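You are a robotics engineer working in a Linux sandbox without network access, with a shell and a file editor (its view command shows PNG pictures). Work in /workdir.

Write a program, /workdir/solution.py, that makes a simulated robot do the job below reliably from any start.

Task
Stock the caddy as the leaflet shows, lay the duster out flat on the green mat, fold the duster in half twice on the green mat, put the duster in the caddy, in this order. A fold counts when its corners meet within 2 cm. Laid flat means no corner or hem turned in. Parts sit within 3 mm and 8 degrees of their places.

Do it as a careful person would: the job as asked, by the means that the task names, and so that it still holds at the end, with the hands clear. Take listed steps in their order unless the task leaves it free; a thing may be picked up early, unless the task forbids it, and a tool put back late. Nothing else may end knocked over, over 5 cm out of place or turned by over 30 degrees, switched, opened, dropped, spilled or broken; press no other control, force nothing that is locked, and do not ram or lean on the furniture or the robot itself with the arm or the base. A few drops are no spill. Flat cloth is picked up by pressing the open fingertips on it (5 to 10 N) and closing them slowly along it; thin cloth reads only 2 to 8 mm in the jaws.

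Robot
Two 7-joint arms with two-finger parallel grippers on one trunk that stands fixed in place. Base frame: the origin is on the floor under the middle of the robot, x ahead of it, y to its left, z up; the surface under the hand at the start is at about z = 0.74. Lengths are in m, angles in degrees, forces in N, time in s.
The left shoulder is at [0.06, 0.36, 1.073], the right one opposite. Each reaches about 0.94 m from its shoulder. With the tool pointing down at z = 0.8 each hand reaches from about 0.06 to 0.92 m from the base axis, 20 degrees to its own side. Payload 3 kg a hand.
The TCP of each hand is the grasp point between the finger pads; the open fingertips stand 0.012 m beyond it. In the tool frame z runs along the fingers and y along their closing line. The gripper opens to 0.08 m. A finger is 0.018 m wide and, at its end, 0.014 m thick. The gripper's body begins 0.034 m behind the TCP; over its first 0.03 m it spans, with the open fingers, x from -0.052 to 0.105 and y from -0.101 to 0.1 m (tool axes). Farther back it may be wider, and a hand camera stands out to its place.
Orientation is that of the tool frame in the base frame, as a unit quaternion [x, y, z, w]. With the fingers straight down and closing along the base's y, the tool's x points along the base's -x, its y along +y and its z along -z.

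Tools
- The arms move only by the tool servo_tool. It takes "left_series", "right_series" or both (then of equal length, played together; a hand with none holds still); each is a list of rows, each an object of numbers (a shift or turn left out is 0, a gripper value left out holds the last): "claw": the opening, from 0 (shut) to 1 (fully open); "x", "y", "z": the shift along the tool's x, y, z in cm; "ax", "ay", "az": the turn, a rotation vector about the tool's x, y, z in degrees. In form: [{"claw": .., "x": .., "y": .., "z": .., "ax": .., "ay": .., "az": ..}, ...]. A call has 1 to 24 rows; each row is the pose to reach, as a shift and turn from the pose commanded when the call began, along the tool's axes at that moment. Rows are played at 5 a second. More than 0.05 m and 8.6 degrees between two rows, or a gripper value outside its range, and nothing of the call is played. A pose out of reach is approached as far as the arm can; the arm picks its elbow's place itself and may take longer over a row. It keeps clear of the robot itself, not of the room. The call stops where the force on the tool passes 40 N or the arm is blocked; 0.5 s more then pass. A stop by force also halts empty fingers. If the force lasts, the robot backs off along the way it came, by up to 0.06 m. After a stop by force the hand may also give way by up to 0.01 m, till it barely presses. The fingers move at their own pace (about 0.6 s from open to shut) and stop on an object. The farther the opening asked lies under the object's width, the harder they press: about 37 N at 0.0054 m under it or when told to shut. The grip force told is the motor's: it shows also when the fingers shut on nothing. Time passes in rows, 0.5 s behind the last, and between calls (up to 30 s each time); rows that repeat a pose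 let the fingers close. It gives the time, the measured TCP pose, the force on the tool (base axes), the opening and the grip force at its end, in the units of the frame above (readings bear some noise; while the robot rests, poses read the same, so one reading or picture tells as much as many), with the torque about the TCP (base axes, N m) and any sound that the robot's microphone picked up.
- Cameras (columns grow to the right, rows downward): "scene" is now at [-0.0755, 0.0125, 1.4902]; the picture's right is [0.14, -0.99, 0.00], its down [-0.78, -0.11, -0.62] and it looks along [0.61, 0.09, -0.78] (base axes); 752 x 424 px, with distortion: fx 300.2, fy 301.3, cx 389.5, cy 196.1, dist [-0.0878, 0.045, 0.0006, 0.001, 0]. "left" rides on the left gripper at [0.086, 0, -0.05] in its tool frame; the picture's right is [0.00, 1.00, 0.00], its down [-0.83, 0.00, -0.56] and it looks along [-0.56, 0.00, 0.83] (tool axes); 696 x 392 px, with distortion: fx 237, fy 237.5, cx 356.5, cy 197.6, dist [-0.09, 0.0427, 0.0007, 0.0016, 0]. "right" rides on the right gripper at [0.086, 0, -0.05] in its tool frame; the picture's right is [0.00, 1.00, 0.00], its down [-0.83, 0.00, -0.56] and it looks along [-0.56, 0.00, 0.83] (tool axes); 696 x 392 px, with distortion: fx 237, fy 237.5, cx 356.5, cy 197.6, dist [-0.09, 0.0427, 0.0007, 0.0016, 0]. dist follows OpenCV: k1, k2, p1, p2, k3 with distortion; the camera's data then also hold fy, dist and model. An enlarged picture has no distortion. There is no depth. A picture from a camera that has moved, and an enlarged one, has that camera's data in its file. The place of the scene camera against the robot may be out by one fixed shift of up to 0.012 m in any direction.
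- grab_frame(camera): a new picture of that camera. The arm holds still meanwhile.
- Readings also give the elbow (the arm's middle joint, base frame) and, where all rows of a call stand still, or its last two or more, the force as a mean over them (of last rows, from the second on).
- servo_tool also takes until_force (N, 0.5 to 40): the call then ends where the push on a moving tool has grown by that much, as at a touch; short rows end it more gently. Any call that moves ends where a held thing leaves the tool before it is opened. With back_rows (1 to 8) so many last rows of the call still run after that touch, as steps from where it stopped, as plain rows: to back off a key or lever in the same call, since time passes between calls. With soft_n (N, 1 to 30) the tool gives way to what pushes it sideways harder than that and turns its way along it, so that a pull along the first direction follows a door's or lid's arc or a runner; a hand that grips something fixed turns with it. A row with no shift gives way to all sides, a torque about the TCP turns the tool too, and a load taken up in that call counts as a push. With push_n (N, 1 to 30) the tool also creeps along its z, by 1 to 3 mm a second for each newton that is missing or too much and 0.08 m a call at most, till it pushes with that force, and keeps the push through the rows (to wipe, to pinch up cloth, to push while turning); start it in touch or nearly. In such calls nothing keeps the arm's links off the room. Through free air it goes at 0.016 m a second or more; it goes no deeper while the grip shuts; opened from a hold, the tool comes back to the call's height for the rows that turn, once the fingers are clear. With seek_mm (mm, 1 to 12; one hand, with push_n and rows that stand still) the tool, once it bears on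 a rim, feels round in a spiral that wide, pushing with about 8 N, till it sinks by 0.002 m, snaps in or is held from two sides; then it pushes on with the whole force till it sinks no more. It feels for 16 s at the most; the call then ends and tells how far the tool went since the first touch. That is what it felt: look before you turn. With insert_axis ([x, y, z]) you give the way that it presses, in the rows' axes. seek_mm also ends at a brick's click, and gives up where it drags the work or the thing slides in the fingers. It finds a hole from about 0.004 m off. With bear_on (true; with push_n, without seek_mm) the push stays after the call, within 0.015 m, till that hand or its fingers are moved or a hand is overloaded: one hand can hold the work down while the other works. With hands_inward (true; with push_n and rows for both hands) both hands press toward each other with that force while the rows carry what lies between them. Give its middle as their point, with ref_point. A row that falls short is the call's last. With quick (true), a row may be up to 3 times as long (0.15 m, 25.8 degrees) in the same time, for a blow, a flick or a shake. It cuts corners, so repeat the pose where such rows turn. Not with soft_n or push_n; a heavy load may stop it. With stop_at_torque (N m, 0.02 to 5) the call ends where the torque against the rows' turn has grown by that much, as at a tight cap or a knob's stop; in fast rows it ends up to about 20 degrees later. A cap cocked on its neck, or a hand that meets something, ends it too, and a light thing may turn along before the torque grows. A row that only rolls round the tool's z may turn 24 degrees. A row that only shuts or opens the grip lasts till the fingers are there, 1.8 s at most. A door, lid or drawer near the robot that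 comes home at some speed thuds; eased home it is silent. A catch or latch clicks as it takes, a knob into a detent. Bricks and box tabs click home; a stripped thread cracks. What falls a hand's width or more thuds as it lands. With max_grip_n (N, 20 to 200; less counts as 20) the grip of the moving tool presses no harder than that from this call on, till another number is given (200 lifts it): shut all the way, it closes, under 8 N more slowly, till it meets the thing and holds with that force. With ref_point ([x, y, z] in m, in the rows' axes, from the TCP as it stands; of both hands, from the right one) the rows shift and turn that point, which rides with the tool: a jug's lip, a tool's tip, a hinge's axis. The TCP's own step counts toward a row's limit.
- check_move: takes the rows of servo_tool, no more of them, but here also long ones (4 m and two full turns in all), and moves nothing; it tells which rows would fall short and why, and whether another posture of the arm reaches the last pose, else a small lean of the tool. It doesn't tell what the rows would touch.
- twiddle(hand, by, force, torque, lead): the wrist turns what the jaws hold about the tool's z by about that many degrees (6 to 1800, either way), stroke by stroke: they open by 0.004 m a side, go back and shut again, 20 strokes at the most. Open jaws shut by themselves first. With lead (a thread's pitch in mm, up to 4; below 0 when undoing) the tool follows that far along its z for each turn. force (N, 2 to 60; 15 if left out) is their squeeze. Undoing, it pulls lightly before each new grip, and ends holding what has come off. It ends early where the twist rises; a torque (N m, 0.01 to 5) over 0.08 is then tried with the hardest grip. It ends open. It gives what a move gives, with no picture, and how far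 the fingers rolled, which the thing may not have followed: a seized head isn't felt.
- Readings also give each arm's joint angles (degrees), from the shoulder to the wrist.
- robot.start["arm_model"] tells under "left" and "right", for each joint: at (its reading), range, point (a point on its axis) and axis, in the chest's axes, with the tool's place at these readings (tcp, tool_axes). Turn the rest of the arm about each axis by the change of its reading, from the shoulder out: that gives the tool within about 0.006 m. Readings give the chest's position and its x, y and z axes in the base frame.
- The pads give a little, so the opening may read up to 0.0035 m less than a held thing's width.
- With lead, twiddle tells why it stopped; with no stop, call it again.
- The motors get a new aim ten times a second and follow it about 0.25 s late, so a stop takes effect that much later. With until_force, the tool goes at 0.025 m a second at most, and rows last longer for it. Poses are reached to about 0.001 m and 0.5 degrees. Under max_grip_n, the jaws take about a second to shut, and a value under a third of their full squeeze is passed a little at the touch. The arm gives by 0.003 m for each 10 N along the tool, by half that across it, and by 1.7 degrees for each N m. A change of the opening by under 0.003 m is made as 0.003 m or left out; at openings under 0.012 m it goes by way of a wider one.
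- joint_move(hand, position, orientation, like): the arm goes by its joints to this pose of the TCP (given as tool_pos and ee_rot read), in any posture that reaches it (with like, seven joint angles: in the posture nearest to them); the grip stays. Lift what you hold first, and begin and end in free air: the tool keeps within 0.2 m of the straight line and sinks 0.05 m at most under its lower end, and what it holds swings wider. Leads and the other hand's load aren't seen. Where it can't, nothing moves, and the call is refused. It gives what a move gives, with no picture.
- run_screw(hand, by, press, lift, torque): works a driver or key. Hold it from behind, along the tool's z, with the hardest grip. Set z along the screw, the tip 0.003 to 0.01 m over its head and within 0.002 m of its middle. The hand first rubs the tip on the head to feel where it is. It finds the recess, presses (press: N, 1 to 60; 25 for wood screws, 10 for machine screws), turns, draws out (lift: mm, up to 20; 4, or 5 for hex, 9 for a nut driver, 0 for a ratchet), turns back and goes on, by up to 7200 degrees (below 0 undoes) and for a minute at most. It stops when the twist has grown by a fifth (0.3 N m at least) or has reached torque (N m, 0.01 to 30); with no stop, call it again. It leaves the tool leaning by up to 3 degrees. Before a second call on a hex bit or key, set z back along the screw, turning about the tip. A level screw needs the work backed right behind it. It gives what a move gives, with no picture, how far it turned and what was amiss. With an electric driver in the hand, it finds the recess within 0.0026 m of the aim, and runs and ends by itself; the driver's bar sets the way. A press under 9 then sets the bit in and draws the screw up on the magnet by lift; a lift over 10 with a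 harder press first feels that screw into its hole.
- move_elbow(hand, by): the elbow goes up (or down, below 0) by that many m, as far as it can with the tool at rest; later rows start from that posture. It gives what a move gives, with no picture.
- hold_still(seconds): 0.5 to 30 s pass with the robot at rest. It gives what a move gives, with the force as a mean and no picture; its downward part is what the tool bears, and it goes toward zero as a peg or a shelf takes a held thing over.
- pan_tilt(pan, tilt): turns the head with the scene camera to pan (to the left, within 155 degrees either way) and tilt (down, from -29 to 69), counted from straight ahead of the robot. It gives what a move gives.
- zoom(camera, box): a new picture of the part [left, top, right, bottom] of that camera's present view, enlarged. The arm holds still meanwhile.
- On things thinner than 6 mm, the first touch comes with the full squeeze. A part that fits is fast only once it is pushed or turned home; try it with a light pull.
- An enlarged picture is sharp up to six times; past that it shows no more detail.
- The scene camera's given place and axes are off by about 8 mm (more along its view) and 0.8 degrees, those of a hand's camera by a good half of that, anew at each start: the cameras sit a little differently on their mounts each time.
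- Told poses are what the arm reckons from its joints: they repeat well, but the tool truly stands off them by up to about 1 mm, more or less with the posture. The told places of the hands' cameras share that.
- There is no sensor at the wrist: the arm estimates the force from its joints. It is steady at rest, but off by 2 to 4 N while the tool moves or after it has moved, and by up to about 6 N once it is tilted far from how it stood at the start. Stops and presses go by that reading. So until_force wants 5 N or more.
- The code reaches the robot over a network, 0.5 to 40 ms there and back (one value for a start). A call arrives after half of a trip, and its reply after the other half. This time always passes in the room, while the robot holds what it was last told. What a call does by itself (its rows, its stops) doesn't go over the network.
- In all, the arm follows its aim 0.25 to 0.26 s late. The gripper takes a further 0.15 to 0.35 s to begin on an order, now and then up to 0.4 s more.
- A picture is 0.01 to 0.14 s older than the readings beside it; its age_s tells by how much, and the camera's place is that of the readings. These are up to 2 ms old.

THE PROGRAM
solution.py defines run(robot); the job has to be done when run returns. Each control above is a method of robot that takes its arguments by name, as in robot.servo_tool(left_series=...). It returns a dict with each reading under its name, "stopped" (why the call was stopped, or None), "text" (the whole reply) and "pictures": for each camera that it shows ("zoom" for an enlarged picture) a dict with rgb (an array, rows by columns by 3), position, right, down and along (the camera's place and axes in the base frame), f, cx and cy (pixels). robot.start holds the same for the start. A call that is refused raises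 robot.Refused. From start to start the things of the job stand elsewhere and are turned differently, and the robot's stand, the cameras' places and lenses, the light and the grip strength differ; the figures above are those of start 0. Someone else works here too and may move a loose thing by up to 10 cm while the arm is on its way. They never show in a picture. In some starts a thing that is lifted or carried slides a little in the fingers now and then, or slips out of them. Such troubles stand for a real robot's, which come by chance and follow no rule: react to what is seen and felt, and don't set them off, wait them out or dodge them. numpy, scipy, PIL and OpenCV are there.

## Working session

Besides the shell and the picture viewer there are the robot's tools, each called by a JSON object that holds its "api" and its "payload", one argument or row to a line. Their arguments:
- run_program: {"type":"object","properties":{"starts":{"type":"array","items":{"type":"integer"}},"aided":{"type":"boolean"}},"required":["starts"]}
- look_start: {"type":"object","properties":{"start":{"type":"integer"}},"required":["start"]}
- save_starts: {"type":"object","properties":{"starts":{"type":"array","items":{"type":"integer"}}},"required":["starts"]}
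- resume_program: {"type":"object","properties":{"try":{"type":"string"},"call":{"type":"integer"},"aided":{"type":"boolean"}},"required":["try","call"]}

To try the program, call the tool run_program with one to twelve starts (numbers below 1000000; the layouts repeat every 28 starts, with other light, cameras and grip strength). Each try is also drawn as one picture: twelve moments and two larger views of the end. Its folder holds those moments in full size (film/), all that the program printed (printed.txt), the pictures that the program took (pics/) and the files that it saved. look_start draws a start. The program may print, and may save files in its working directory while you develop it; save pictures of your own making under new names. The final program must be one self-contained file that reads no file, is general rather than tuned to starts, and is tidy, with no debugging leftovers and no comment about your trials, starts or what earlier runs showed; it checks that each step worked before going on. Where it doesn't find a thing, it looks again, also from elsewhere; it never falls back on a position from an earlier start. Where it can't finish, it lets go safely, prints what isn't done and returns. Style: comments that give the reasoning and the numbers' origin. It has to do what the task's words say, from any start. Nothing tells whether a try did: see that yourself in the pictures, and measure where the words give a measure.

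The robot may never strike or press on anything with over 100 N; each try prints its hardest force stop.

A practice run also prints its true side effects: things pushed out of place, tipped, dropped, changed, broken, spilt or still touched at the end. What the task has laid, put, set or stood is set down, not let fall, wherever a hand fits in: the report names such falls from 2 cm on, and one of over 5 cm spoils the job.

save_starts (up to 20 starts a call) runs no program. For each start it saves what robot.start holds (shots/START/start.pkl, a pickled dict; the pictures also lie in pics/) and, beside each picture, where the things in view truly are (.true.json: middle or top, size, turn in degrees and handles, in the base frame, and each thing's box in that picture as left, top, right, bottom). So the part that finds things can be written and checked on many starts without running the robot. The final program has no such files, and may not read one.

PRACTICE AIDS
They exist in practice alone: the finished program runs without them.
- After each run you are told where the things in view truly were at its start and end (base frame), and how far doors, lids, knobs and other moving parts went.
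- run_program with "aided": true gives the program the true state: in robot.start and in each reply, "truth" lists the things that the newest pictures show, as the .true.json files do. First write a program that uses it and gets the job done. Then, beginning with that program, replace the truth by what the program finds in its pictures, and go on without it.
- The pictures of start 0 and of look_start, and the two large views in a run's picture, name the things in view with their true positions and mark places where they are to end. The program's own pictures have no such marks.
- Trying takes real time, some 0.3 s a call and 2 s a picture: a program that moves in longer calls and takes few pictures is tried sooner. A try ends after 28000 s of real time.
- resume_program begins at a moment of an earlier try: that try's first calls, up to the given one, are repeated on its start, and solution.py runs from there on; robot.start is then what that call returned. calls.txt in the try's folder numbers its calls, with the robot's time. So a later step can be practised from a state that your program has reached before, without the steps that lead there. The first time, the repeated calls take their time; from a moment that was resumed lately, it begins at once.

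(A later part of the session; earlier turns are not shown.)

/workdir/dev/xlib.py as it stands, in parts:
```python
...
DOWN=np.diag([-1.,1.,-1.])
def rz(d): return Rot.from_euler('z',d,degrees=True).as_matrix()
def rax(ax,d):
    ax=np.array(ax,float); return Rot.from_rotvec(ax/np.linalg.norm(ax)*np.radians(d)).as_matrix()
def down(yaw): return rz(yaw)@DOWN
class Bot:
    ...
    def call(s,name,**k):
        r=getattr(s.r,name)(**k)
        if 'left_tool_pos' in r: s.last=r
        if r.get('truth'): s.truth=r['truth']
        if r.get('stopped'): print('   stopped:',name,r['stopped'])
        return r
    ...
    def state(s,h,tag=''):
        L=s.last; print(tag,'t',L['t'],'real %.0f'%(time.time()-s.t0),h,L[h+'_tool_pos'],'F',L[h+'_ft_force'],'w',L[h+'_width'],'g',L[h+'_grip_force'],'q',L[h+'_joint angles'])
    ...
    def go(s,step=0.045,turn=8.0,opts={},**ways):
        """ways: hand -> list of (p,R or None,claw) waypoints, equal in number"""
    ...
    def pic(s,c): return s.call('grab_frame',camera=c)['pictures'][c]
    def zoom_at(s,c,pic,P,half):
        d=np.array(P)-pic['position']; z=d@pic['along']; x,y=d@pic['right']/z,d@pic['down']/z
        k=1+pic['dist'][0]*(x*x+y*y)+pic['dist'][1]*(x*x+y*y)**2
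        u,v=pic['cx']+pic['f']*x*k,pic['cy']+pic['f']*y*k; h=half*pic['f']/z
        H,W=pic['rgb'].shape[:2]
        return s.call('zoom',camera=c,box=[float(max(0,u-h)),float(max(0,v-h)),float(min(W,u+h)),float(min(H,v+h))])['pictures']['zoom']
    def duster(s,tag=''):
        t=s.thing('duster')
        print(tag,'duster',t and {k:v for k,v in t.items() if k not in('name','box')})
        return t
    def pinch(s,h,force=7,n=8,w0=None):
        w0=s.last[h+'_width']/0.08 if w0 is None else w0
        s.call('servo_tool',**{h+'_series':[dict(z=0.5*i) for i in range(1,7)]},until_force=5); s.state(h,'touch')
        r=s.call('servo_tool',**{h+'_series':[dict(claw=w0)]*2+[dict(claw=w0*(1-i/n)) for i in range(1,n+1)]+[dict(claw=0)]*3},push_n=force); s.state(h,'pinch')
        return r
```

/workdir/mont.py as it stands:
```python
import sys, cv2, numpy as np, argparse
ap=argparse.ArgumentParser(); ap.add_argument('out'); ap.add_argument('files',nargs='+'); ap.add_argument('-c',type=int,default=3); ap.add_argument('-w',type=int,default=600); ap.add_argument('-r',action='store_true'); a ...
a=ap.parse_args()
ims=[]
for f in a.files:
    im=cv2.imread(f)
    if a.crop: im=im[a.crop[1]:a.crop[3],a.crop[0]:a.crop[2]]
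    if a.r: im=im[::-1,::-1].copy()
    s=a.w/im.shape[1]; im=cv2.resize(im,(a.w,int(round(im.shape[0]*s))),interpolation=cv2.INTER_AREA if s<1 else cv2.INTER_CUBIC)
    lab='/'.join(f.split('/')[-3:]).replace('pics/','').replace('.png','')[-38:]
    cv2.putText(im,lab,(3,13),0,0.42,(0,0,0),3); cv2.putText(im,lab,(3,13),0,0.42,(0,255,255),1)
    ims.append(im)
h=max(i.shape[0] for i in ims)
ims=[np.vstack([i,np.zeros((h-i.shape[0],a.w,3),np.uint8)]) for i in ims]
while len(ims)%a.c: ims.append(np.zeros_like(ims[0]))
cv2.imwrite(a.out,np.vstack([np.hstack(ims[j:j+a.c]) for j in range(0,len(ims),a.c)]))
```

View /workdir/view/m.png

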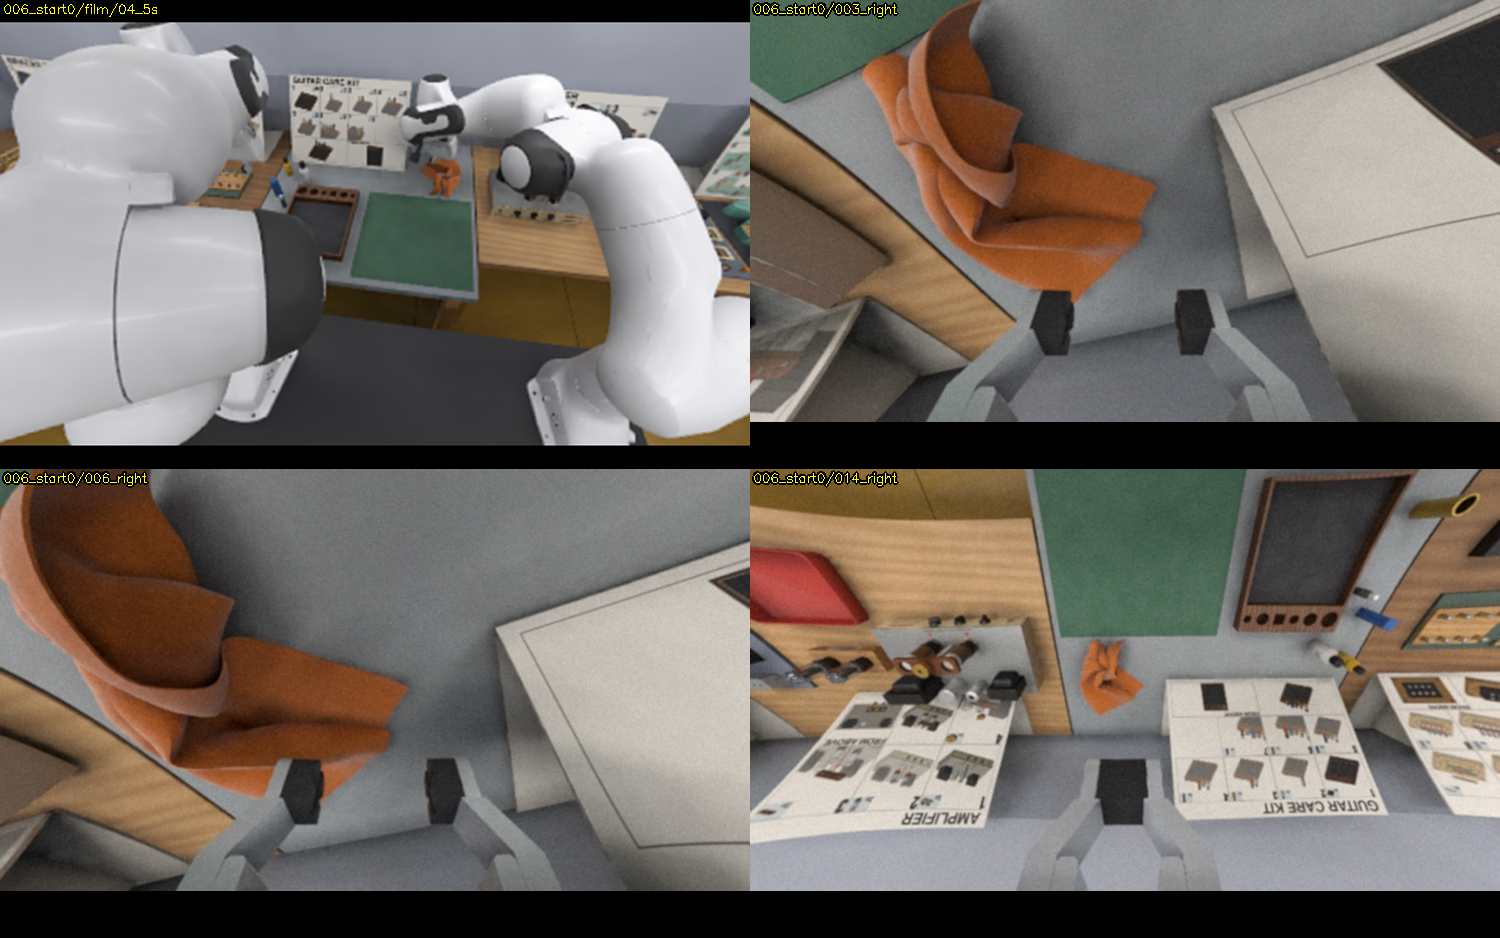

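```bash
cd /workdir; cat > dev/e1.py <<'EOF'
def run(robot):
    b=Bot(robot); S=robot.start['pictures']['scene']
    t=b.duster(); c=np.array(t['own_corners'][0])
    b.go(left=[([0.15,0.70,1.05],down(0))])
    d=np.array(t['centre'])-c; d[2]=0; d/=np.linalg.norm(d)
    g=c+d*0.015
    yaw=np.degrees(np.arctan2(d[1],d[0]))
    yaw=(yaw+90)%180-90
    print(c,g,yaw)
    b.go(right=[([g[0],g[1],0.85],down(yaw),0.5)]); b.pic('right')
    b.go(right=[([g[0],g[1],0.77],down(yaw),0.5)]); b.pic('right'); b.state('right')
    b.pinch('right'); b.pic('right'); b.duster()
    b.go(right=[([g[0],g[1],0.85],None)],step=0.02); b.state('right'); b.pic('right'); b.duster()
    b.go(right=[([0.55,0,1.0],None),([0.45,0,1.2],down(90))],step=0.03); b.state('right'); b.pic('right');
    S=b.pic('scene'); b.duster(); b.zoom_at('scene',S,[0.45,0,1.0],0.25)
    b.state('right')
EOF
cat dev/xlib.py dev/e1.py > solution.py
```

```text
(no output)
```

{"api": "run_program", "payload": {
  "starts": [0],
  "aided": true
}}

```text
start 0: the program ran to its end; ended at 16 s after 14 calls; force stops 0; side effects: buffing cloth is still touched; picture: runs/007_start0/film.png
truly, at the start (base frame, m): graphite tube middle [0.495, 0.454, 0.767], turned -4.0 degrees; brass slide middle [0.368, 0.49, 0.77], turned 4.0 degrees; fret oil bottle middle [0.646, 0.491, 0.777], turned -171.0 degrees; string wax stick middle [0.29, 0.421, 0.774], turned -73.0 degrees; guitar polish bottle middle [0.616, 0.416, 0.785], turned 46.0 degrees; soundhole humidifier middle [0.541, 0.492, 0.777], turned 73.0 degrees; duster middle [0.69, -0.06, 0.756], its own corners [[0.599, -0.012, 0.75], [0.599, -0.071, 0.744], [0.789, -0.057, 0.741], [0.726, 0.032, 0.745]], 31% lying open; green mat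 top [0.437, 0.017, 0.742], turned 90.0 degrees; caddy top [0.422, 0.323, 0.746], turned 90.0 degrees; burnt valve middle [0.585, -0.322, 0.829], turned -90.0 degrees; thumb nut middle [0.585, -0.36, 0.886], turned -90.0 degrees; retainer bar middle [0.585, -0.36, 0.874], turned -90.0 degrees; pickup cover middle [0.417, 0.668, 0.751], turned -90.0 degrees; amplifier chassis middle [0.62, -0.36, 0.815], turned -90.0 degrees; burnt valve middle [0.585, -0.398, 0.829], turned -90.0 degrees; black coil middle [0.389, 0.968, 0.746], turned -90.0 degrees
truly, at the end (base frame, m): graphite tube middle [0.495, 0.454, 0.767], turned -4.0 degrees; brass slide middle [0.368, 0.49, 0.77], turned 4.0 degrees; fret oil bottle middle [0.646, 0.491, 0.777], turned -171.0 degrees; string wax stick middle [0.29, 0.421, 0.774], turned -73.0 degrees; guitar polish bottle middle [0.616, 0.416, 0.785], turned 46.0 degrees; soundhole humidifier middle [0.541, 0.492, 0.777], turned 73.0 degrees; duster middle [0.44, 0.026, 1.028], its own corners [[0.449, -0.015, 1.185], [0.482, -0.023, 0.957], [0.368, 0.031, 0.87], [0.408, -0.013, 0.986]], 13% lying open; green mat top [0.437, 0.017, 0.742], turned 90.0 degrees; caddy top [0.422, 0.323, 0.746], turned 90.0 degrees; pickup cover middle [0.417, 0.668, 0.751], turned -90.0 degrees
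 duster {'centre': [0.69, -0.06, 0.756], 'corners': [[0.599, -0.012, 0.75], [0.614, -0.091, 0.749], [0.811, -0.088, 0.741], [0.726, 0.032, 0.745]], 'top_z': 0.801, 'own_corners': [[0.599, -0.012, 0.75], [0.599, -0.071, 0.744], [0.789, -0.057, 0.741], [0.726, 0.032, 0.745]], 'lies_open': 0.31}
[ 0.599 -0.012  0.75 ] [ 0.6123 -0.019   0.75  ] -27.810415443846345
 t 3.4 real 6 right [0.6128, -0.0191, 0.7696] F [-0.9, 0.1, 0.7] w 0.04 g 0.0 q [31.8, 43.2, -0.1, 102.4, -0.1, 34.3, 59.5]
   stopped: servo_tool stopped in row 5 (right hand): the force on the tool changed by as much as was asked; the commanded pose now lies on the row's line, as far along as the tool got
touch t 5.0 real 10 right [0.6125, -0.0191, 0.7545] F [-0.6, -0.5, 1.1] w 0.04 g 0.0 q [31.9, 45.1, -0.2, 101.8, -0.1, 33.1, 59.5]
pinch t 9.9 real 23 right [0.6133, -0.0187, 0.7539] F [-1.7, -0.7, 7.1] w 0.0015 g 36.3 q [31.6, 45.2, 0.1, 101.6, 0.1, 33.0, 59.1]
 duster {'centre': [0.69, -0.059, 0.754], 'corners': [[0.6, -0.012, 0.74], [0.613, -0.091, 0.753], [0.811, -0.089, 0.741], [0.727, 0.033, 0.745]], 'top_z': 0.792, 'own_corners': [[0.6, -0.012, 0.74], [0.599, -0.071, 0.745], [0.79, -0.058, 0.741], [0.727, 0.033, 0.745]], 'lies_open': 0.32}
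 t 11.6 real 31 right [0.6119, -0.0192, 0.8476] F [-1.2, -0.1, 0.5] w 0.0015 g 37.3 q [31.6, 34.1, 0.0, 104.6, 0.2, 41.3, 59.0]
 duster {'centre': [0.688, -0.059, 0.764], 'corners': [[0.599, -0.013, 0.834], [0.63, -0.107, 0.754], [0.811, -0.09, 0.743], [0.737, 0.04, 0.745]], 'top_z': 0.848, 'own_corners': [[0.599, -0.013, 0.834], [0.597, -0.07, 0.742], [0.791, -0.058, 0.741], [0.737, 0.04, 0.745]], 'lies_open': 0.36}
 t 16.4 real 48 right [0.449, 0.0011, 1.1987] F [-0.8, -0.5, -0.6] w 0.0015 g 37.1 q [34.2, -5.7, 8.3, 106.2, 0.4, 79.7, -47.1]
 duster {'centre': [0.44, 0.026, 1.028], 'corners': [[0.368, 0.031, 0.87], [0.481, -0.025, 0.968], [0.471, 0.059, 0.945], [0.391, 0.073, 0.908]], 'top_z': 1.199, 'own_corners': [[0.449, -0.015, 1.185], [0.482, -0.023, 0.957], [0.368, 0.031, 0.87], [0.408, -0.012, 0.986]], 'lies_open': 0.13}
 t 16.4 real 51 right [0.449, 0.0011, 1.1987] F [-0.8, -0.5, -0.6] w 0.0015 g 37.1 q [34.2, -5.7, 8.3, 106.2, 0.4, 79.7, -47.1]
```

```bash
cd /workdir; ls runs/007_start0/pics; python3 mont.py view/m.png $(ls runs/007_start0/pics/*.png | tail -7 | grep -v scene) -c 2 -w 750
```

```text
000_left.json
000_left.png
000_right.json
000_right.png
000_scene.json
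000_scene.png
003_right.json
003_right.png
005_right.json
005_right.png
009_right.json
009_right.png
011_right.json
011_right.png
014_right.json
014_right.png
015_scene.json
015_scene.png
016_zoom.json
016_zoom.png
```

View /workdir/view/m.png

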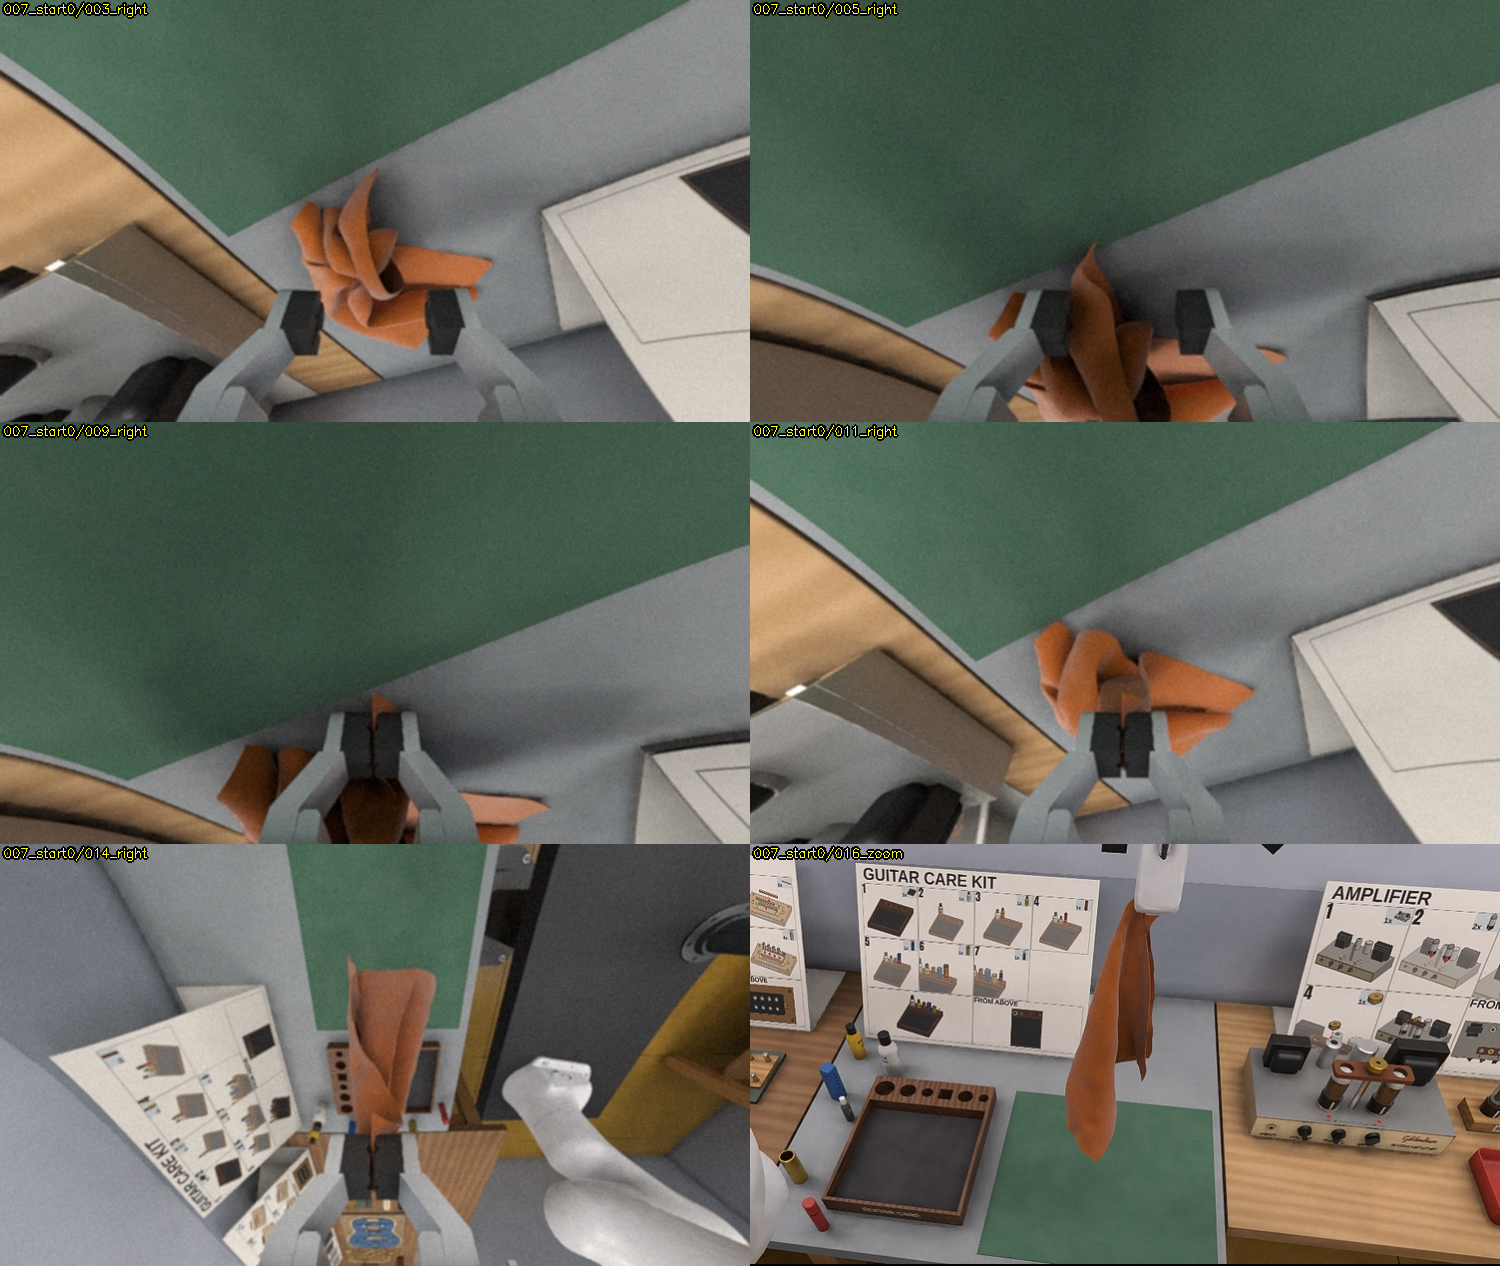

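```bash
cd /workdir; cat > dev/e2.py <<'EOF'
def topview(b,h,c=(0.437,0.017),yaw=0,H=0.36):
    R=rz(yaw)@rax([0,1,0],24)@DOWN
    cam=np.array([c[0],c[1],0.742+H]); p=cam-R@np.array([0.086,0,-0.05])
    b.go(**{h:[(p,R,1.0)]}); P=b.pic(h); return b.zoom_at(h,P,[c[0],c[1],0.742],0.19)
def run(robot):
    b=Bot(robot)
    for i in range(3):
        b.call('hold_still',seconds=1); S=b.pic('scene'); b.duster()
    b.zoom_at('scene',S,[0.45,0,1.0],0.2)
    # lay down: tip trails along tool -x
    b.go(right=[([0.56,-0.09,1.11],down(-45))],step=0.03); b.call('hold_still',seconds=1); b.pic('scene'); b.duster()
    b.go(right=[([0.53,-0.06,1.03],None),([0.33,0.13,0.79],None),([0.32,0.14,0.76],None)],step=0.02); b.pic('scene'); b.duster()
    b.go(right=[(None,None,0.4),(None,None,0.4),(None,None,0.4),([0.32,0.14,0.85],None,0.4)],step=0.02)
    topview(b,'right'); b.duster(); b.state('right')
EOF
cat dev/xlib.py dev/e2.py > solution.py
```

```text
(no output)
```

{"api": "resume_program", "payload": {
  "try": "runs/007_start0",
  "call": 13,
  "aided": true
}}

```text
start 0: the program ran to its end; ended at 38 s after 17 calls; force stops 0; side effects: none; picture: runs/008_start0/film.png
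truly, at the start (base frame, m): graphite tube middle [0.495, 0.454, 0.767], turned -4.0 degrees; brass slide middle [0.368, 0.49, 0.77], turned 4.0 degrees; fret oil bottle middle [0.646, 0.491, 0.777], turned -171.0 degrees; string wax stick middle [0.29, 0.421, 0.774], turned -73.0 degrees; guitar polish bottle middle [0.616, 0.416, 0.785], turned 46.0 degrees; soundhole humidifier middle [0.541, 0.492, 0.777], turned 73.0 degrees; duster middle [0.69, -0.06, 0.756], its own corners [[0.599, -0.012, 0.75], [0.599, -0.071, 0.744], [0.789, -0.057, 0.741], [0.726, 0.032, 0.745]], 31% lying open; green mat top [0.437, 0.017, 0.742], turned 90.0 degrees; caddy top [0.422, 0.323, 0.746], turned 90.0 degrees; burnt valve middle [0.585, -0.322, 0.829], turned -90.0 degrees; thumb nut middle [0.585, -0.36, 0.886], turned -90.0 degrees; retainer bar middle [0.585, -0.36, 0.874], turned -90.0 degrees; pickup cover middle [0.417, 0.668, 0.751], turned -90.0 degrees; amplifier chassis middle [0.62, -0.36, 0.815], turned -90.0 degrees; burnt valve middle [0.585, -0.398, 0.829], turned -90.0 degrees; black coil middle [0.389, 0.968, 0.746], turned -90.0 degrees
truly, at the end (base frame, m): graphite tube middle [0.495, 0.454, 0.767], turned -4.0 degrees; brass slide middle [0.368, 0.49, 0.77], turned 4.0 degrees; fret oil bottle middle [0.646, 0.491, 0.777], turned -171.0 degrees; string wax stick middle [0.29, 0.421, 0.774], turned -73.0 degrees; guitar polish bottle middle [0.616, 0.416, 0.785], turned 46.0 degrees; soundhole humidifier middle [0.541, 0.492, 0.777], turned 73.0 degrees; duster middle [0.441, 0.024, 0.749], its own corners [[0.307, 0.148, 0.743], [0.45, -0.005, 0.743], [0.591, -0.059, 0.743], [0.45, 0.033, 0.746]], 46% lying open; green mat top [0.437, 0.017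, 0.742], turned 90.0 degrees; caddy top [0.422, 0.323, 0.746], turned 90.0 degrees; burnt valve middle [0.585, -0.322, 0.829], turned -90.0 degrees; pickup cover middle [0.417, 0.668, 0.751], turned -90.0 degrees; caddy middle [0.447, 0.323, 0.755], turned -90.0 degrees; thumb nut middle [0.585, -0.36, 0.886], turned -90.0 degrees; retainer bar middle [0.585, -0.36, 0.874], turned -90.0 degrees; leaflet middle [0.787, 0.287, 0.873], turned -90.0 degrees
 duster {'centre': [0.451, 0.025, 1.028], 'corners': [[0.393, 0.027, 0.865], [0.495, -0.027, 0.96], [0.489, 0.055, 0.948], [0.411, 0.07, 0.904]], 'top_z': 1.199, 'own_corners': [[0.449, -0.015, 1.185], [0.495, -0.027, 0.96], [0.393, 0.027, 0.865], [0.419, -0.009, 0.984]], 'lies_open': 0.12}
 duster {'centre': [0.45, 0.025, 1.028], 'corners': [[0.389, 0.027, 0.866], [0.489, -0.028, 0.971], [0.487, 0.056, 0.947], [0.408, 0.07, 0.905]], 'top_z': 1.199, 'own_corners': [[0.449, -0.015, 1.185], [0.491, -0.027, 0.96], [0.389, 0.027, 0.866], [0.417, -0.008, 0.984]], 'lies_open': 0.12}
 duster {'centre': [0.449, 0.025, 1.028], 'corners': [[0.388, 0.024, 0.866], [0.492, -0.027, 0.971], [0.485, 0.056, 0.947], [0.405, 0.067, 0.905]], 'top_z': 1.199, 'own_corners': [[0.449, -0.015, 1.185], [0.494, -0.026, 0.96], [0.388, 0.024, 0.866], [0.418, -0.01, 0.984]], 'lies_open': 0.12}
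 duster {'centre': [0.577, -0.107, 0.939], 'corners': [[0.518, -0.083, 0.882], [0.566, -0.152, 0.858], [0.636, -0.113, 0.815], [0.619, -0.071, 0.776]], 'top_z': 1.112, 'own_corners': [[0.549, -0.08, 1.098], [0.517, -0.086, 0.871], [0.619, -0.071, 0.776], [0.591, -0.061, 0.898]], 'lies_open': 0.12}
 duster {'centre': [0.44, 0.024, 0.75], 'corners': [[0.31, 0.139, 0.743], [0.591, -0.059, 0.743], [0.588, -0.034, 0.745], [0.309, 0.152, 0.746]], 'top_z': 0.767, 'own_corners': [[0.309, 0.152, 0.746], [0.45, -0.005, 0.743], [0.591, -0.059, 0.743], [0.45, 0.033, 0.746]], 'lies_open': 0.45}
 duster {'centre': [0.441, 0.024, 0.749], 'corners': [[0.309, 0.136, 0.743], [0.591, -0.059, 0.743], [0.588, -0.034, 0.745], [0.307, 0.148, 0.743]], 'top_z': 0.767, 'own_corners': [[0.307, 0.148, 0.743], [0.45, -0.005, 0.743], [0.591, -0.059, 0.743], [0.45, 0.033, 0.746]], 'lies_open': 0.46}
 t 37.5 real 75 right [0.4955, 0.0166, 1.0206] F [-1.5, -0.3, -2.0] w 0.0797 g 0.1 q [35.6, 19.0, 0.7, 98.6, 13.6, 82.4, 32.2]
```

```bash
cd /workdir; python3 mont.py view/m.png $(ls runs/008_start0/pics/*.png | tail -6 ) -c 2 -w 750
```

```text
(no output)
```

View /workdir/view/m.png

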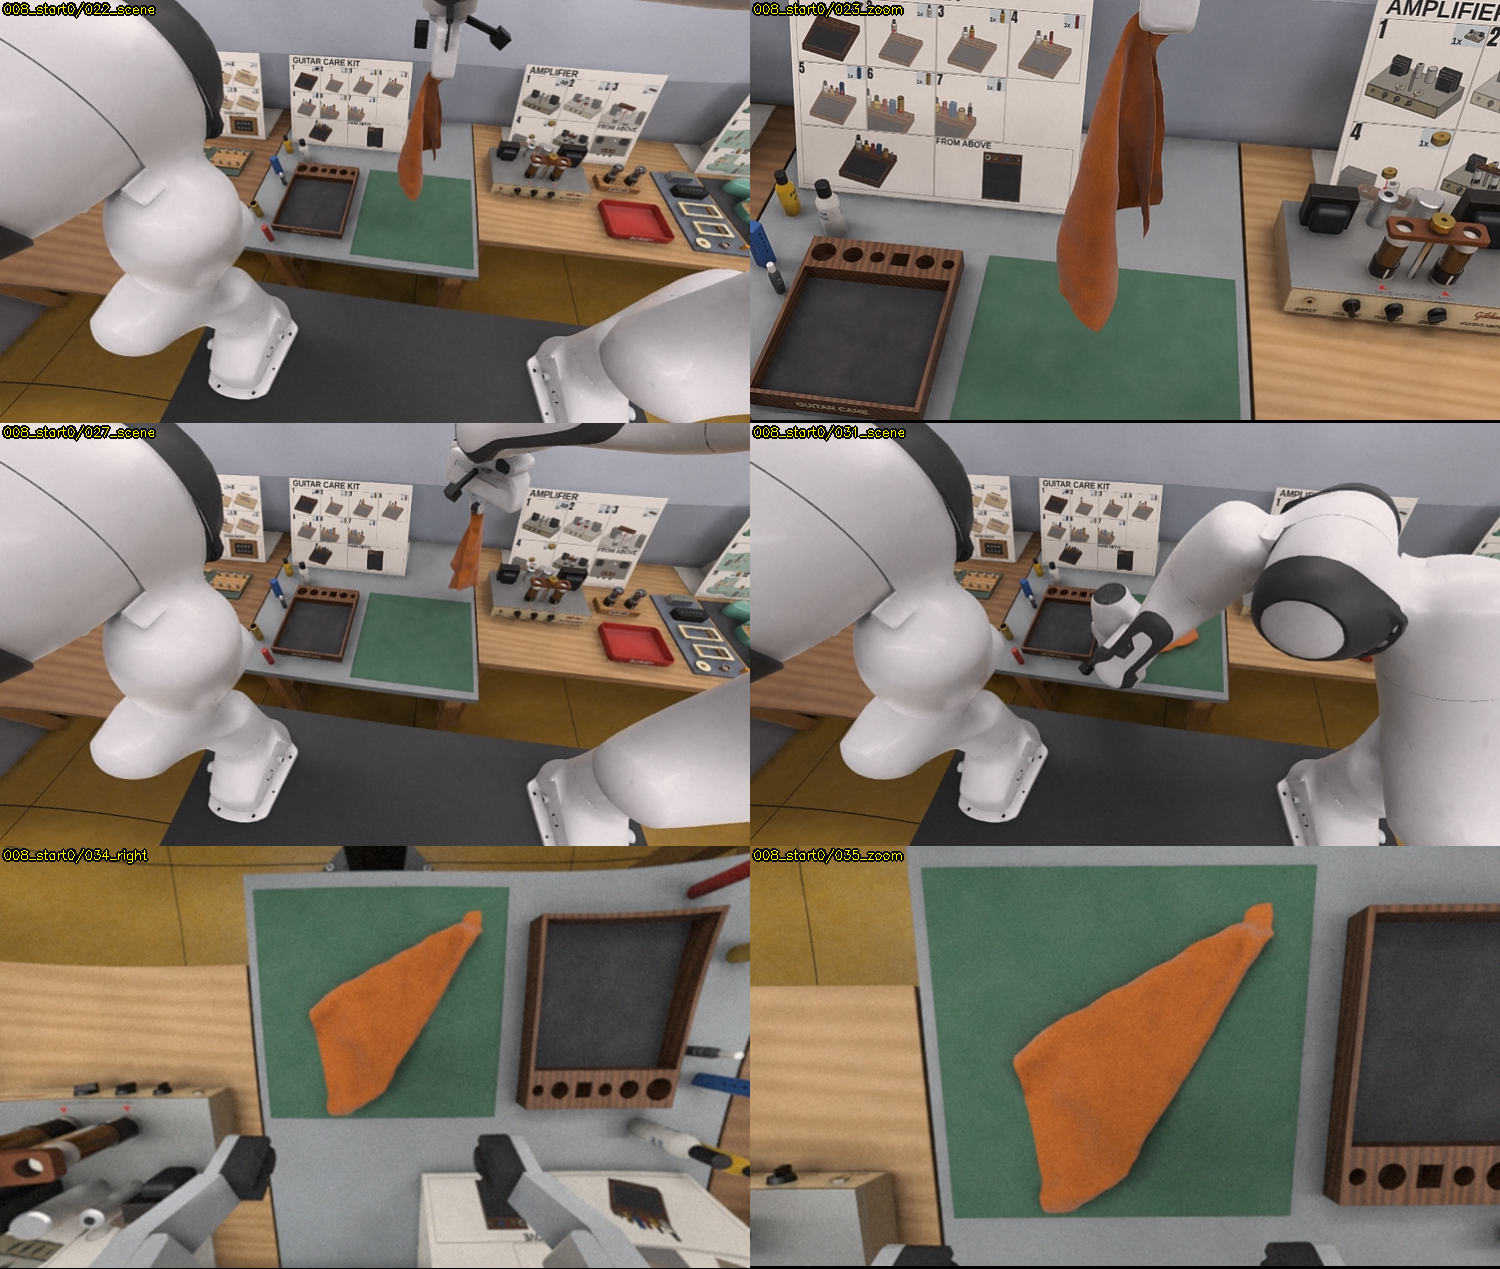

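```bash
cd /workdir; cat > dev/heaps.py <<'EOF'
import pickle, json, numpy as np, cv2
def proj(p,P):
    d=np.atleast_2d(P)-p['position']; z=d@p['along']; x,y=d@p['right']/z,d@p['down']/z
    k1,k2,p1,p2,_=p.get('dist',[0]*5); r2=x*x+y*y; k=1+k1*r2+k2*r2*r2
    return np.c_[p['cx']+p['f']*(x*k+2*p1*x*y+p2*(r2+2*x*x)), p['cy']+p.get('fy',p['f'])*(y*k+p1*(r2+2*y*y)+2*p2*x*y)]
ims=[]
for i in range(28):
    s=pickle.load(open(f'shots/{i}/start.pkl','rb'))
    p=s['pictures']['right']
    t=[t for t in json.load(open(f'shots/{i}/pics/000_right.true.json'))['things'] if t['name']=='duster'][0]
    c=proj(p,t['centre'])[0]; h=62
    M=np.array([[260/(2*h),0,-(c[0]-h)*260/(2*h)],[0,260/(2*h),-(c[1]-h)*260/(2*h)]])
    im=cv2.warpAffine(p['rgb'],M,(260,260),flags=cv2.INTER_CUBIC)
    for k,q in enumerate(proj(p,t['own_corners'])):
        q=M@np.r_[q,1]; cv2.circle(im,(int(q[0]),int(q[1])),3,(0,0,255),1); cv2.putText(im,str(k),(int(q[0])+4,int(q[1])-3),0,0.45,(0,0,255),1)
    cv2.putText(im,str(i),(3,15),0,0.5,(255,255,0),1)
    ims.append(im)
cv2.imwrite('view/m.png',np.vstack([np.hstack(ims[j:j+7]) for j in range(0,28,7)])[:,:,::-1])
EOF
python3 dev/heaps.py; grep -h leaflet layouts.txt; python3 - <<'EOF'
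import json
for i in range(28):
    T={}
    for c in ['scene','right','left']:
        for t in json.load(open(f'/workdir/shots/{i}/pics/000_{c}.true.json'))['things']: T.setdefault(t['name'],t)
    print(i,T['green mat']['top'],T.get('amplifier chassis',{}).get('centre'),T.get('pickup cover',{}).get('centre'), [n for n in T if n not in ('green mat','amplifier chassis','pickup cover','burnt valve','thumb nut','retainer bar','black coil','pole piece','caddy','duster','brass slide','fret oil bottle','graphite tube','guitar polish bottle','soundhole humidifier','string wax stick')])
EOF
```

```text
     leaflet {'centre': [0.793, 0.302, 0.873], 'size': [0.42, 0.193, 0.265], 'yaw': -90.0}
     leaflet {'centre': [0.791, 0.31, 0.873], 'size': [0.42, 0.193, 0.265], 'yaw': -90.0}
     leaflet {'centre': [0.737, 0.294, 0.873], 'size': [0.42, 0.193, 0.265], 'yaw': -85.0}
     leaflet {'centre': [0.78, 0.403, 0.873], 'size': [0.42, 0.193, 0.265], 'yaw': -94.0}
     leaflet {'centre': [0.78, 0.299, 0.873], 'size': [0.42, 0.193, 0.265], 'yaw': -91.0}
0 [0.437, 0.017, 0.742] [0.62, -0.36, 0.815] [0.417, 0.668, 0.751] []
1 [0.437, 0.017, 0.742] None [0.417, 0.668, 0.751] []
2 [0.437, 0.117, 0.742] None [0.417, 0.768, 0.751] []
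3 [0.437, 0.117, 0.742] [0.62, -0.26, 0.815] [0.417, 0.768, 0.751] []
4 [0.462, -0.368, 0.742] None [0.909, 0.107, 0.751] []
5 [0.437, 0.017, 0.742] None [0.417, 0.668, 0.751] ['leaflet']
6 [0.437, 0.017, 0.742] None [0.417, 0.668, 0.751] []
7 [0.487, 0.017, 0.742] None [0.467, 0.668, 0.751] []
8 [0.437, 0.017, 0.742] None [0.417, 0.668, 0.751] []
9 [0.437, 0.017, 0.742] None [0.417, 0.668, 0.751] []
10 [0.437, 0.017, 0.742] [0.62, -0.36, 0.815] None []
11 [0.437, 0.117, 0.742] None [0.417, 0.768, 0.751] []
12 [0.437, 0.017, 0.742] None [0.417, 0.668, 0.751] []
13 [0.437, 0.117, 0.742] [0.62, -0.26, 0.815] [0.417, 0.768, 0.751] []
14 [0.487, 0.167, 0.742] [0.67, -0.21, 0.815] [0.467, 0.818, 0.751] []
15 [0.487, 0.167, 0.742] None [0.467, 0.818, 0.751] []
16 [0.437, 0.017, 0.742] None [0.417, 0.668, 0.751] []
17 [0.437, 0.017, 0.742] None [0.417, 0.668, 0.751] ['leaflet']
18 [0.437, 0.117, 0.742] None [0.417, 0.768, 0.751] []
19 [0.437, 0.017, 0.742] None [0.417, 0.668, 0.751] ['leaflet']
20 [0.437, 0.117, 0.742] None [0.417, 0.768, 0.751] []
21 [0.437, 0.017, 0.742] [0.62, -0.36, 0.815] [0.417, 0.668, 0.751] []
22 [0.437, 0.117, 0.742] None [0.417, 0.768, 0.751] ['leaflet']
23 [0.437, 0.217, 0.742] [0.62, -0.16, 0.815] [0.417, 0.868, 0.751] []
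24 [0.437, 0.117, 0.742] None [0.417, 0.768, 0.751] []
25 [0.437, 0.017, 0.742] None [0.417, 0.668, 0.751] ['leaflet']
26 [0.437, 0.017, 0.742] None [0.417, 0.668, 0.751] []
27 [0.437, 0.017, 0.742] None [0.417, 0.668, 0.751] []
```

View /workdir/view/m.png

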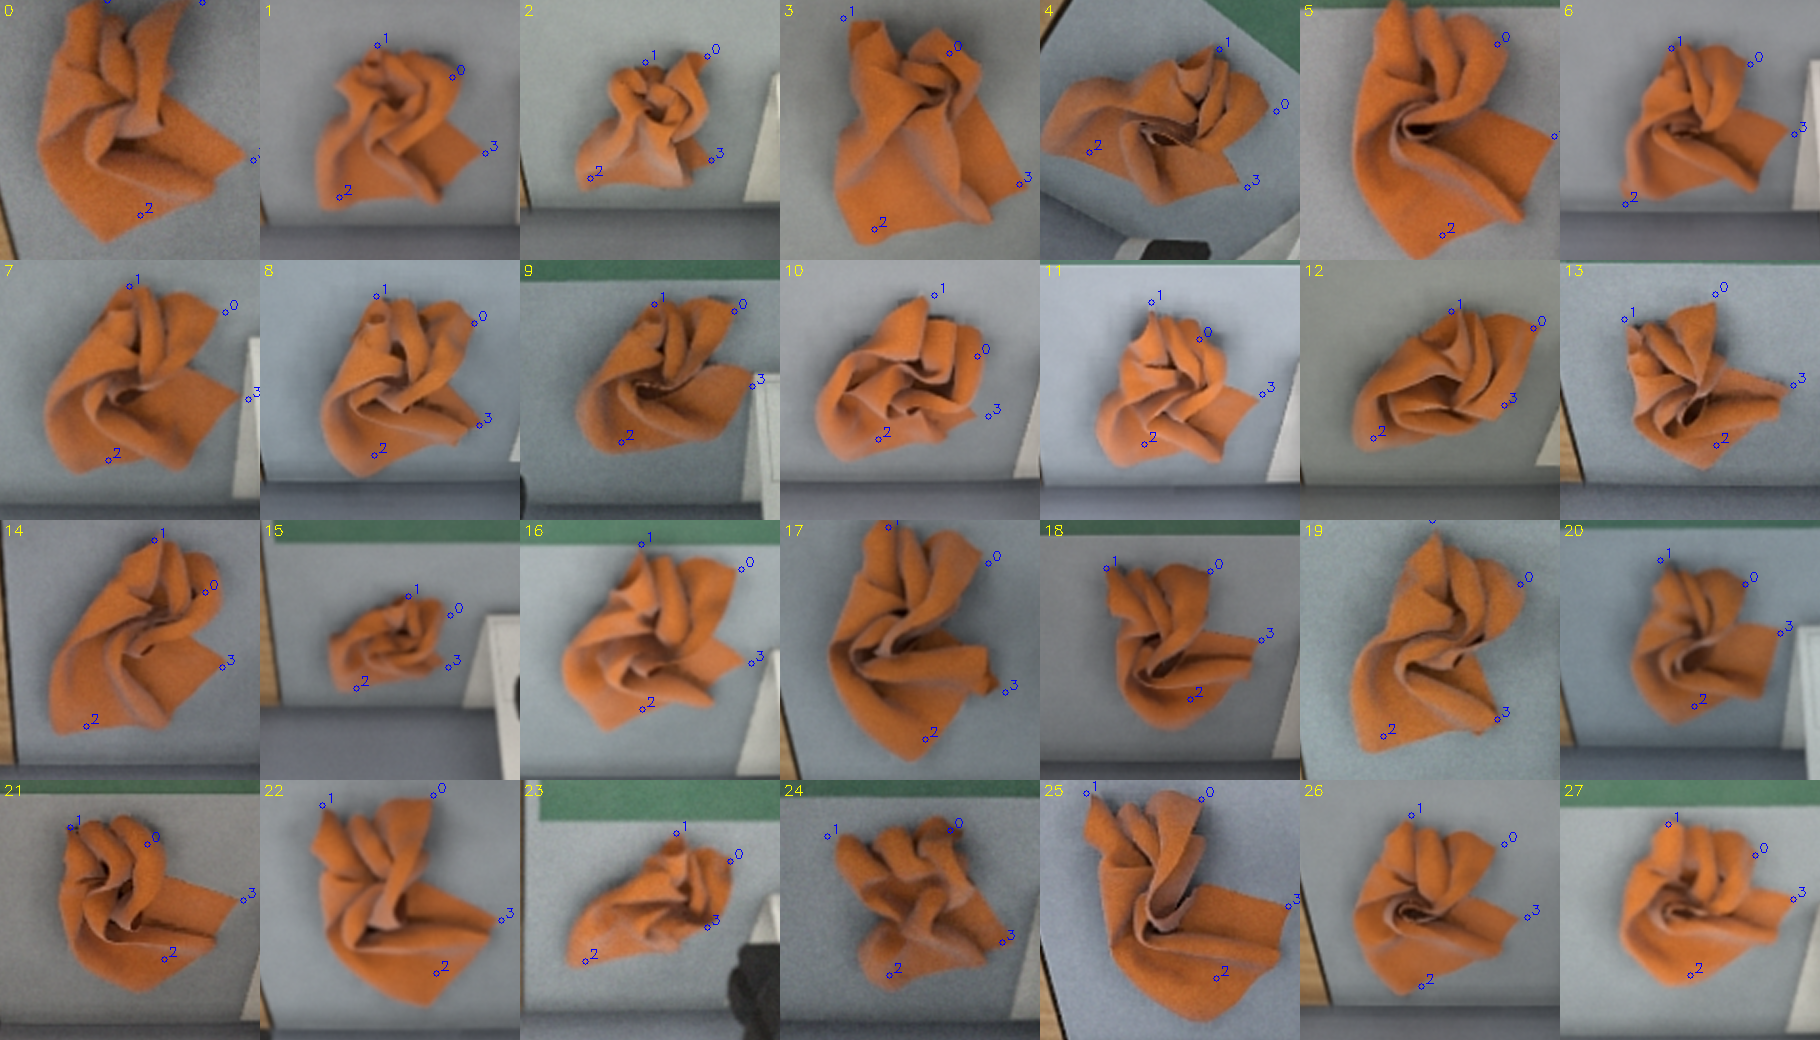

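```bash
cd /workdir; cat >> dev/xlib.py <<'EOF'
def proj(p,P):
    d=np.atleast_2d(P)-p['position']; z=d@p['along']; x,y=d@p['right']/z,d@p['down']/z
    k1,k2,p1,p2,_=p.get('dist',[0]*5); r2=x*x+y*y; k=1+k1*r2+k2*r2*r2
    return np.c_[p['cx']+p['f']*(x*k+2*p1*x*y+p2*(r2+2*x*x)), p['cy']+p.get('fy',p['f'])*(y*k+p1*(r2+2*y*y)+2*p2*x*y)]
def rect(p,c,half=0.22,z=0.743,res=0.001):
    n=int(2*half/res); g=(np.arange(n)-(n-1)/2)*res
    X,Y=np.meshgrid(c[0]-g,c[1]-g,indexing='ij')
    uv=proj(p,np.c_[X.ravel(),Y.ravel(),np.full(n*n,z)]).astype(np.float32).reshape(n,n,2)
    return cv2.remap(p['rgb'],uv[...,0],uv[...,1],cv2.INTER_LINEAR),X,Y
def outline(p,c,name=None):
    im,X,Y=rect(p,c); f=cv2.GaussianBlur(im.astype(np.float32),(0,0),1)
    m=((f[...,0]>1.45*f[...,1])&(f[...,0]>2*f[...,2])&(f[...,0]>90)).astype(np.uint8)
    m=cv2.morphologyEx(m,cv2.MORPH_OPEN,np.ones((3,3)))
    C=max(cv2.findContours(m,cv2.RETR_EXTERNAL,cv2.CHAIN_APPROX_NONE)[0],key=cv2.contourArea)[:,0]
    if name: cv2.imwrite(name,im[:,:,::-1])
    return np.c_[X[C[:,1],C[:,0]],Y[C[:,1],C[:,0]]]
def topview(b,h,c=(0.437,0.017),yaw=0,H=0.36):
    R=rz(yaw)@rax([0,1,0],24)@DOWN
    cam=np.array([c[0],c[1],0.742+H]); p=cam-R@np.array([0.086,0,-0.05])
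    b.go(**{h:[(p,R,1.0)]}); return b.pic(h)
def unit(v): return np.array(v,float)/np.linalg.norm(v)
def cam_to(d):
    """tool down, tool x (camera side) along d"""
    return down(np.degrees(np.arctan2(-d[1],-d[0])))
def P3(p,z): return np.array([p[0],p[1],z])
def pinch2(b,hands,w0,force=7,n=6):
    b.call('servo_tool',**{h+'_series':[dict(claw=w0)]*3+[dict(claw=w0*(1-i/n)) for i in range(1,n+1)]+[dict(claw=0)]*2 for h in hands},push_n=force)
    for h in hands: b.state(h,'pinch')
EOF
cat > dev/e3.py <<'EOF'
def run(robot):
    b=Bot(robot); c=(0.437,0.017)
    P=b.pic('right'); O=outline(P,c,'o1.png'); t=b.duster()
    A=np.array(t['own_corners'][0][:2]); C=np.array(t['own_corners'][2][:2])
    ax=unit(C-A); nrm=np.array([ax[1],-ax[0]])
    Q=O[np.argmax((O-A)@nrm)]; print('A',A,'Q',Q,np.linalg.norm(Q-A))
    e=unit(Q-A); inw=np.array([-e[1],e[0]])
    gA=A+ax*0.02; gQ=Q-e*0.012+inw*0.012
    b.go(right=[(P3(gQ,0.83),cam_to(e),0.5)])
    b.go(left=[(P3(gA,0.95),cam_to(-e),0.5),(P3(gA,0.83),cam_to(-e),0.5)])
    b.go(left=[(P3(gA,0.757),None)],right=[(P3(gQ,0.757),None)],step=0.03); b.pic('left'); b.pic('right')
    pinch2(b,['left','right'],0.5); b.pic('left'); b.pic('right')
    L=np.linalg.norm(gQ-gA)
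    b.go(left=[(P3(gA,1.03),None),([0.55,0.017+L/2,1.03],cam_to([0,1]))],right=[(P3(gQ,1.03),None),([0.55,0.017-L/2,1.03],cam_to([0,-1]))],step=0.035)
    S=b.pic('scene'); b.zoom_at('scene',S,[0.55,0.017,0.92],0.2); b.duster(); b.state('left'); b.state('right')
    b.go(left=[([0.54,0.017+L/2,0.96],None),([0.33,0.017+L/2,0.78],None),([0.30,0.017+L/2,0.76],None)],right=[([0.54,0.017-L/2,0.96],None),([0.33,0.017-L/2,0.78],None),([0.30,0.017-L/2,0.76],None)],step=0.025)
    b.go(right=[(None,None,0.4)]*3+[([0.30,0.017-L/2,0.9],None)])
    P=topview(b,'right',(0.46,-0.03)); outline(P,c,'o2.png'); b.duster(); b.state('right')
EOF
cat dev/xlib.py dev/e3.py > solution.py; tail -3 runs/008_start0/calls.txt
```

```text
28 37.5 s servo_tool
29 37.5 s grab_frame
30 37.5 s zoom
```

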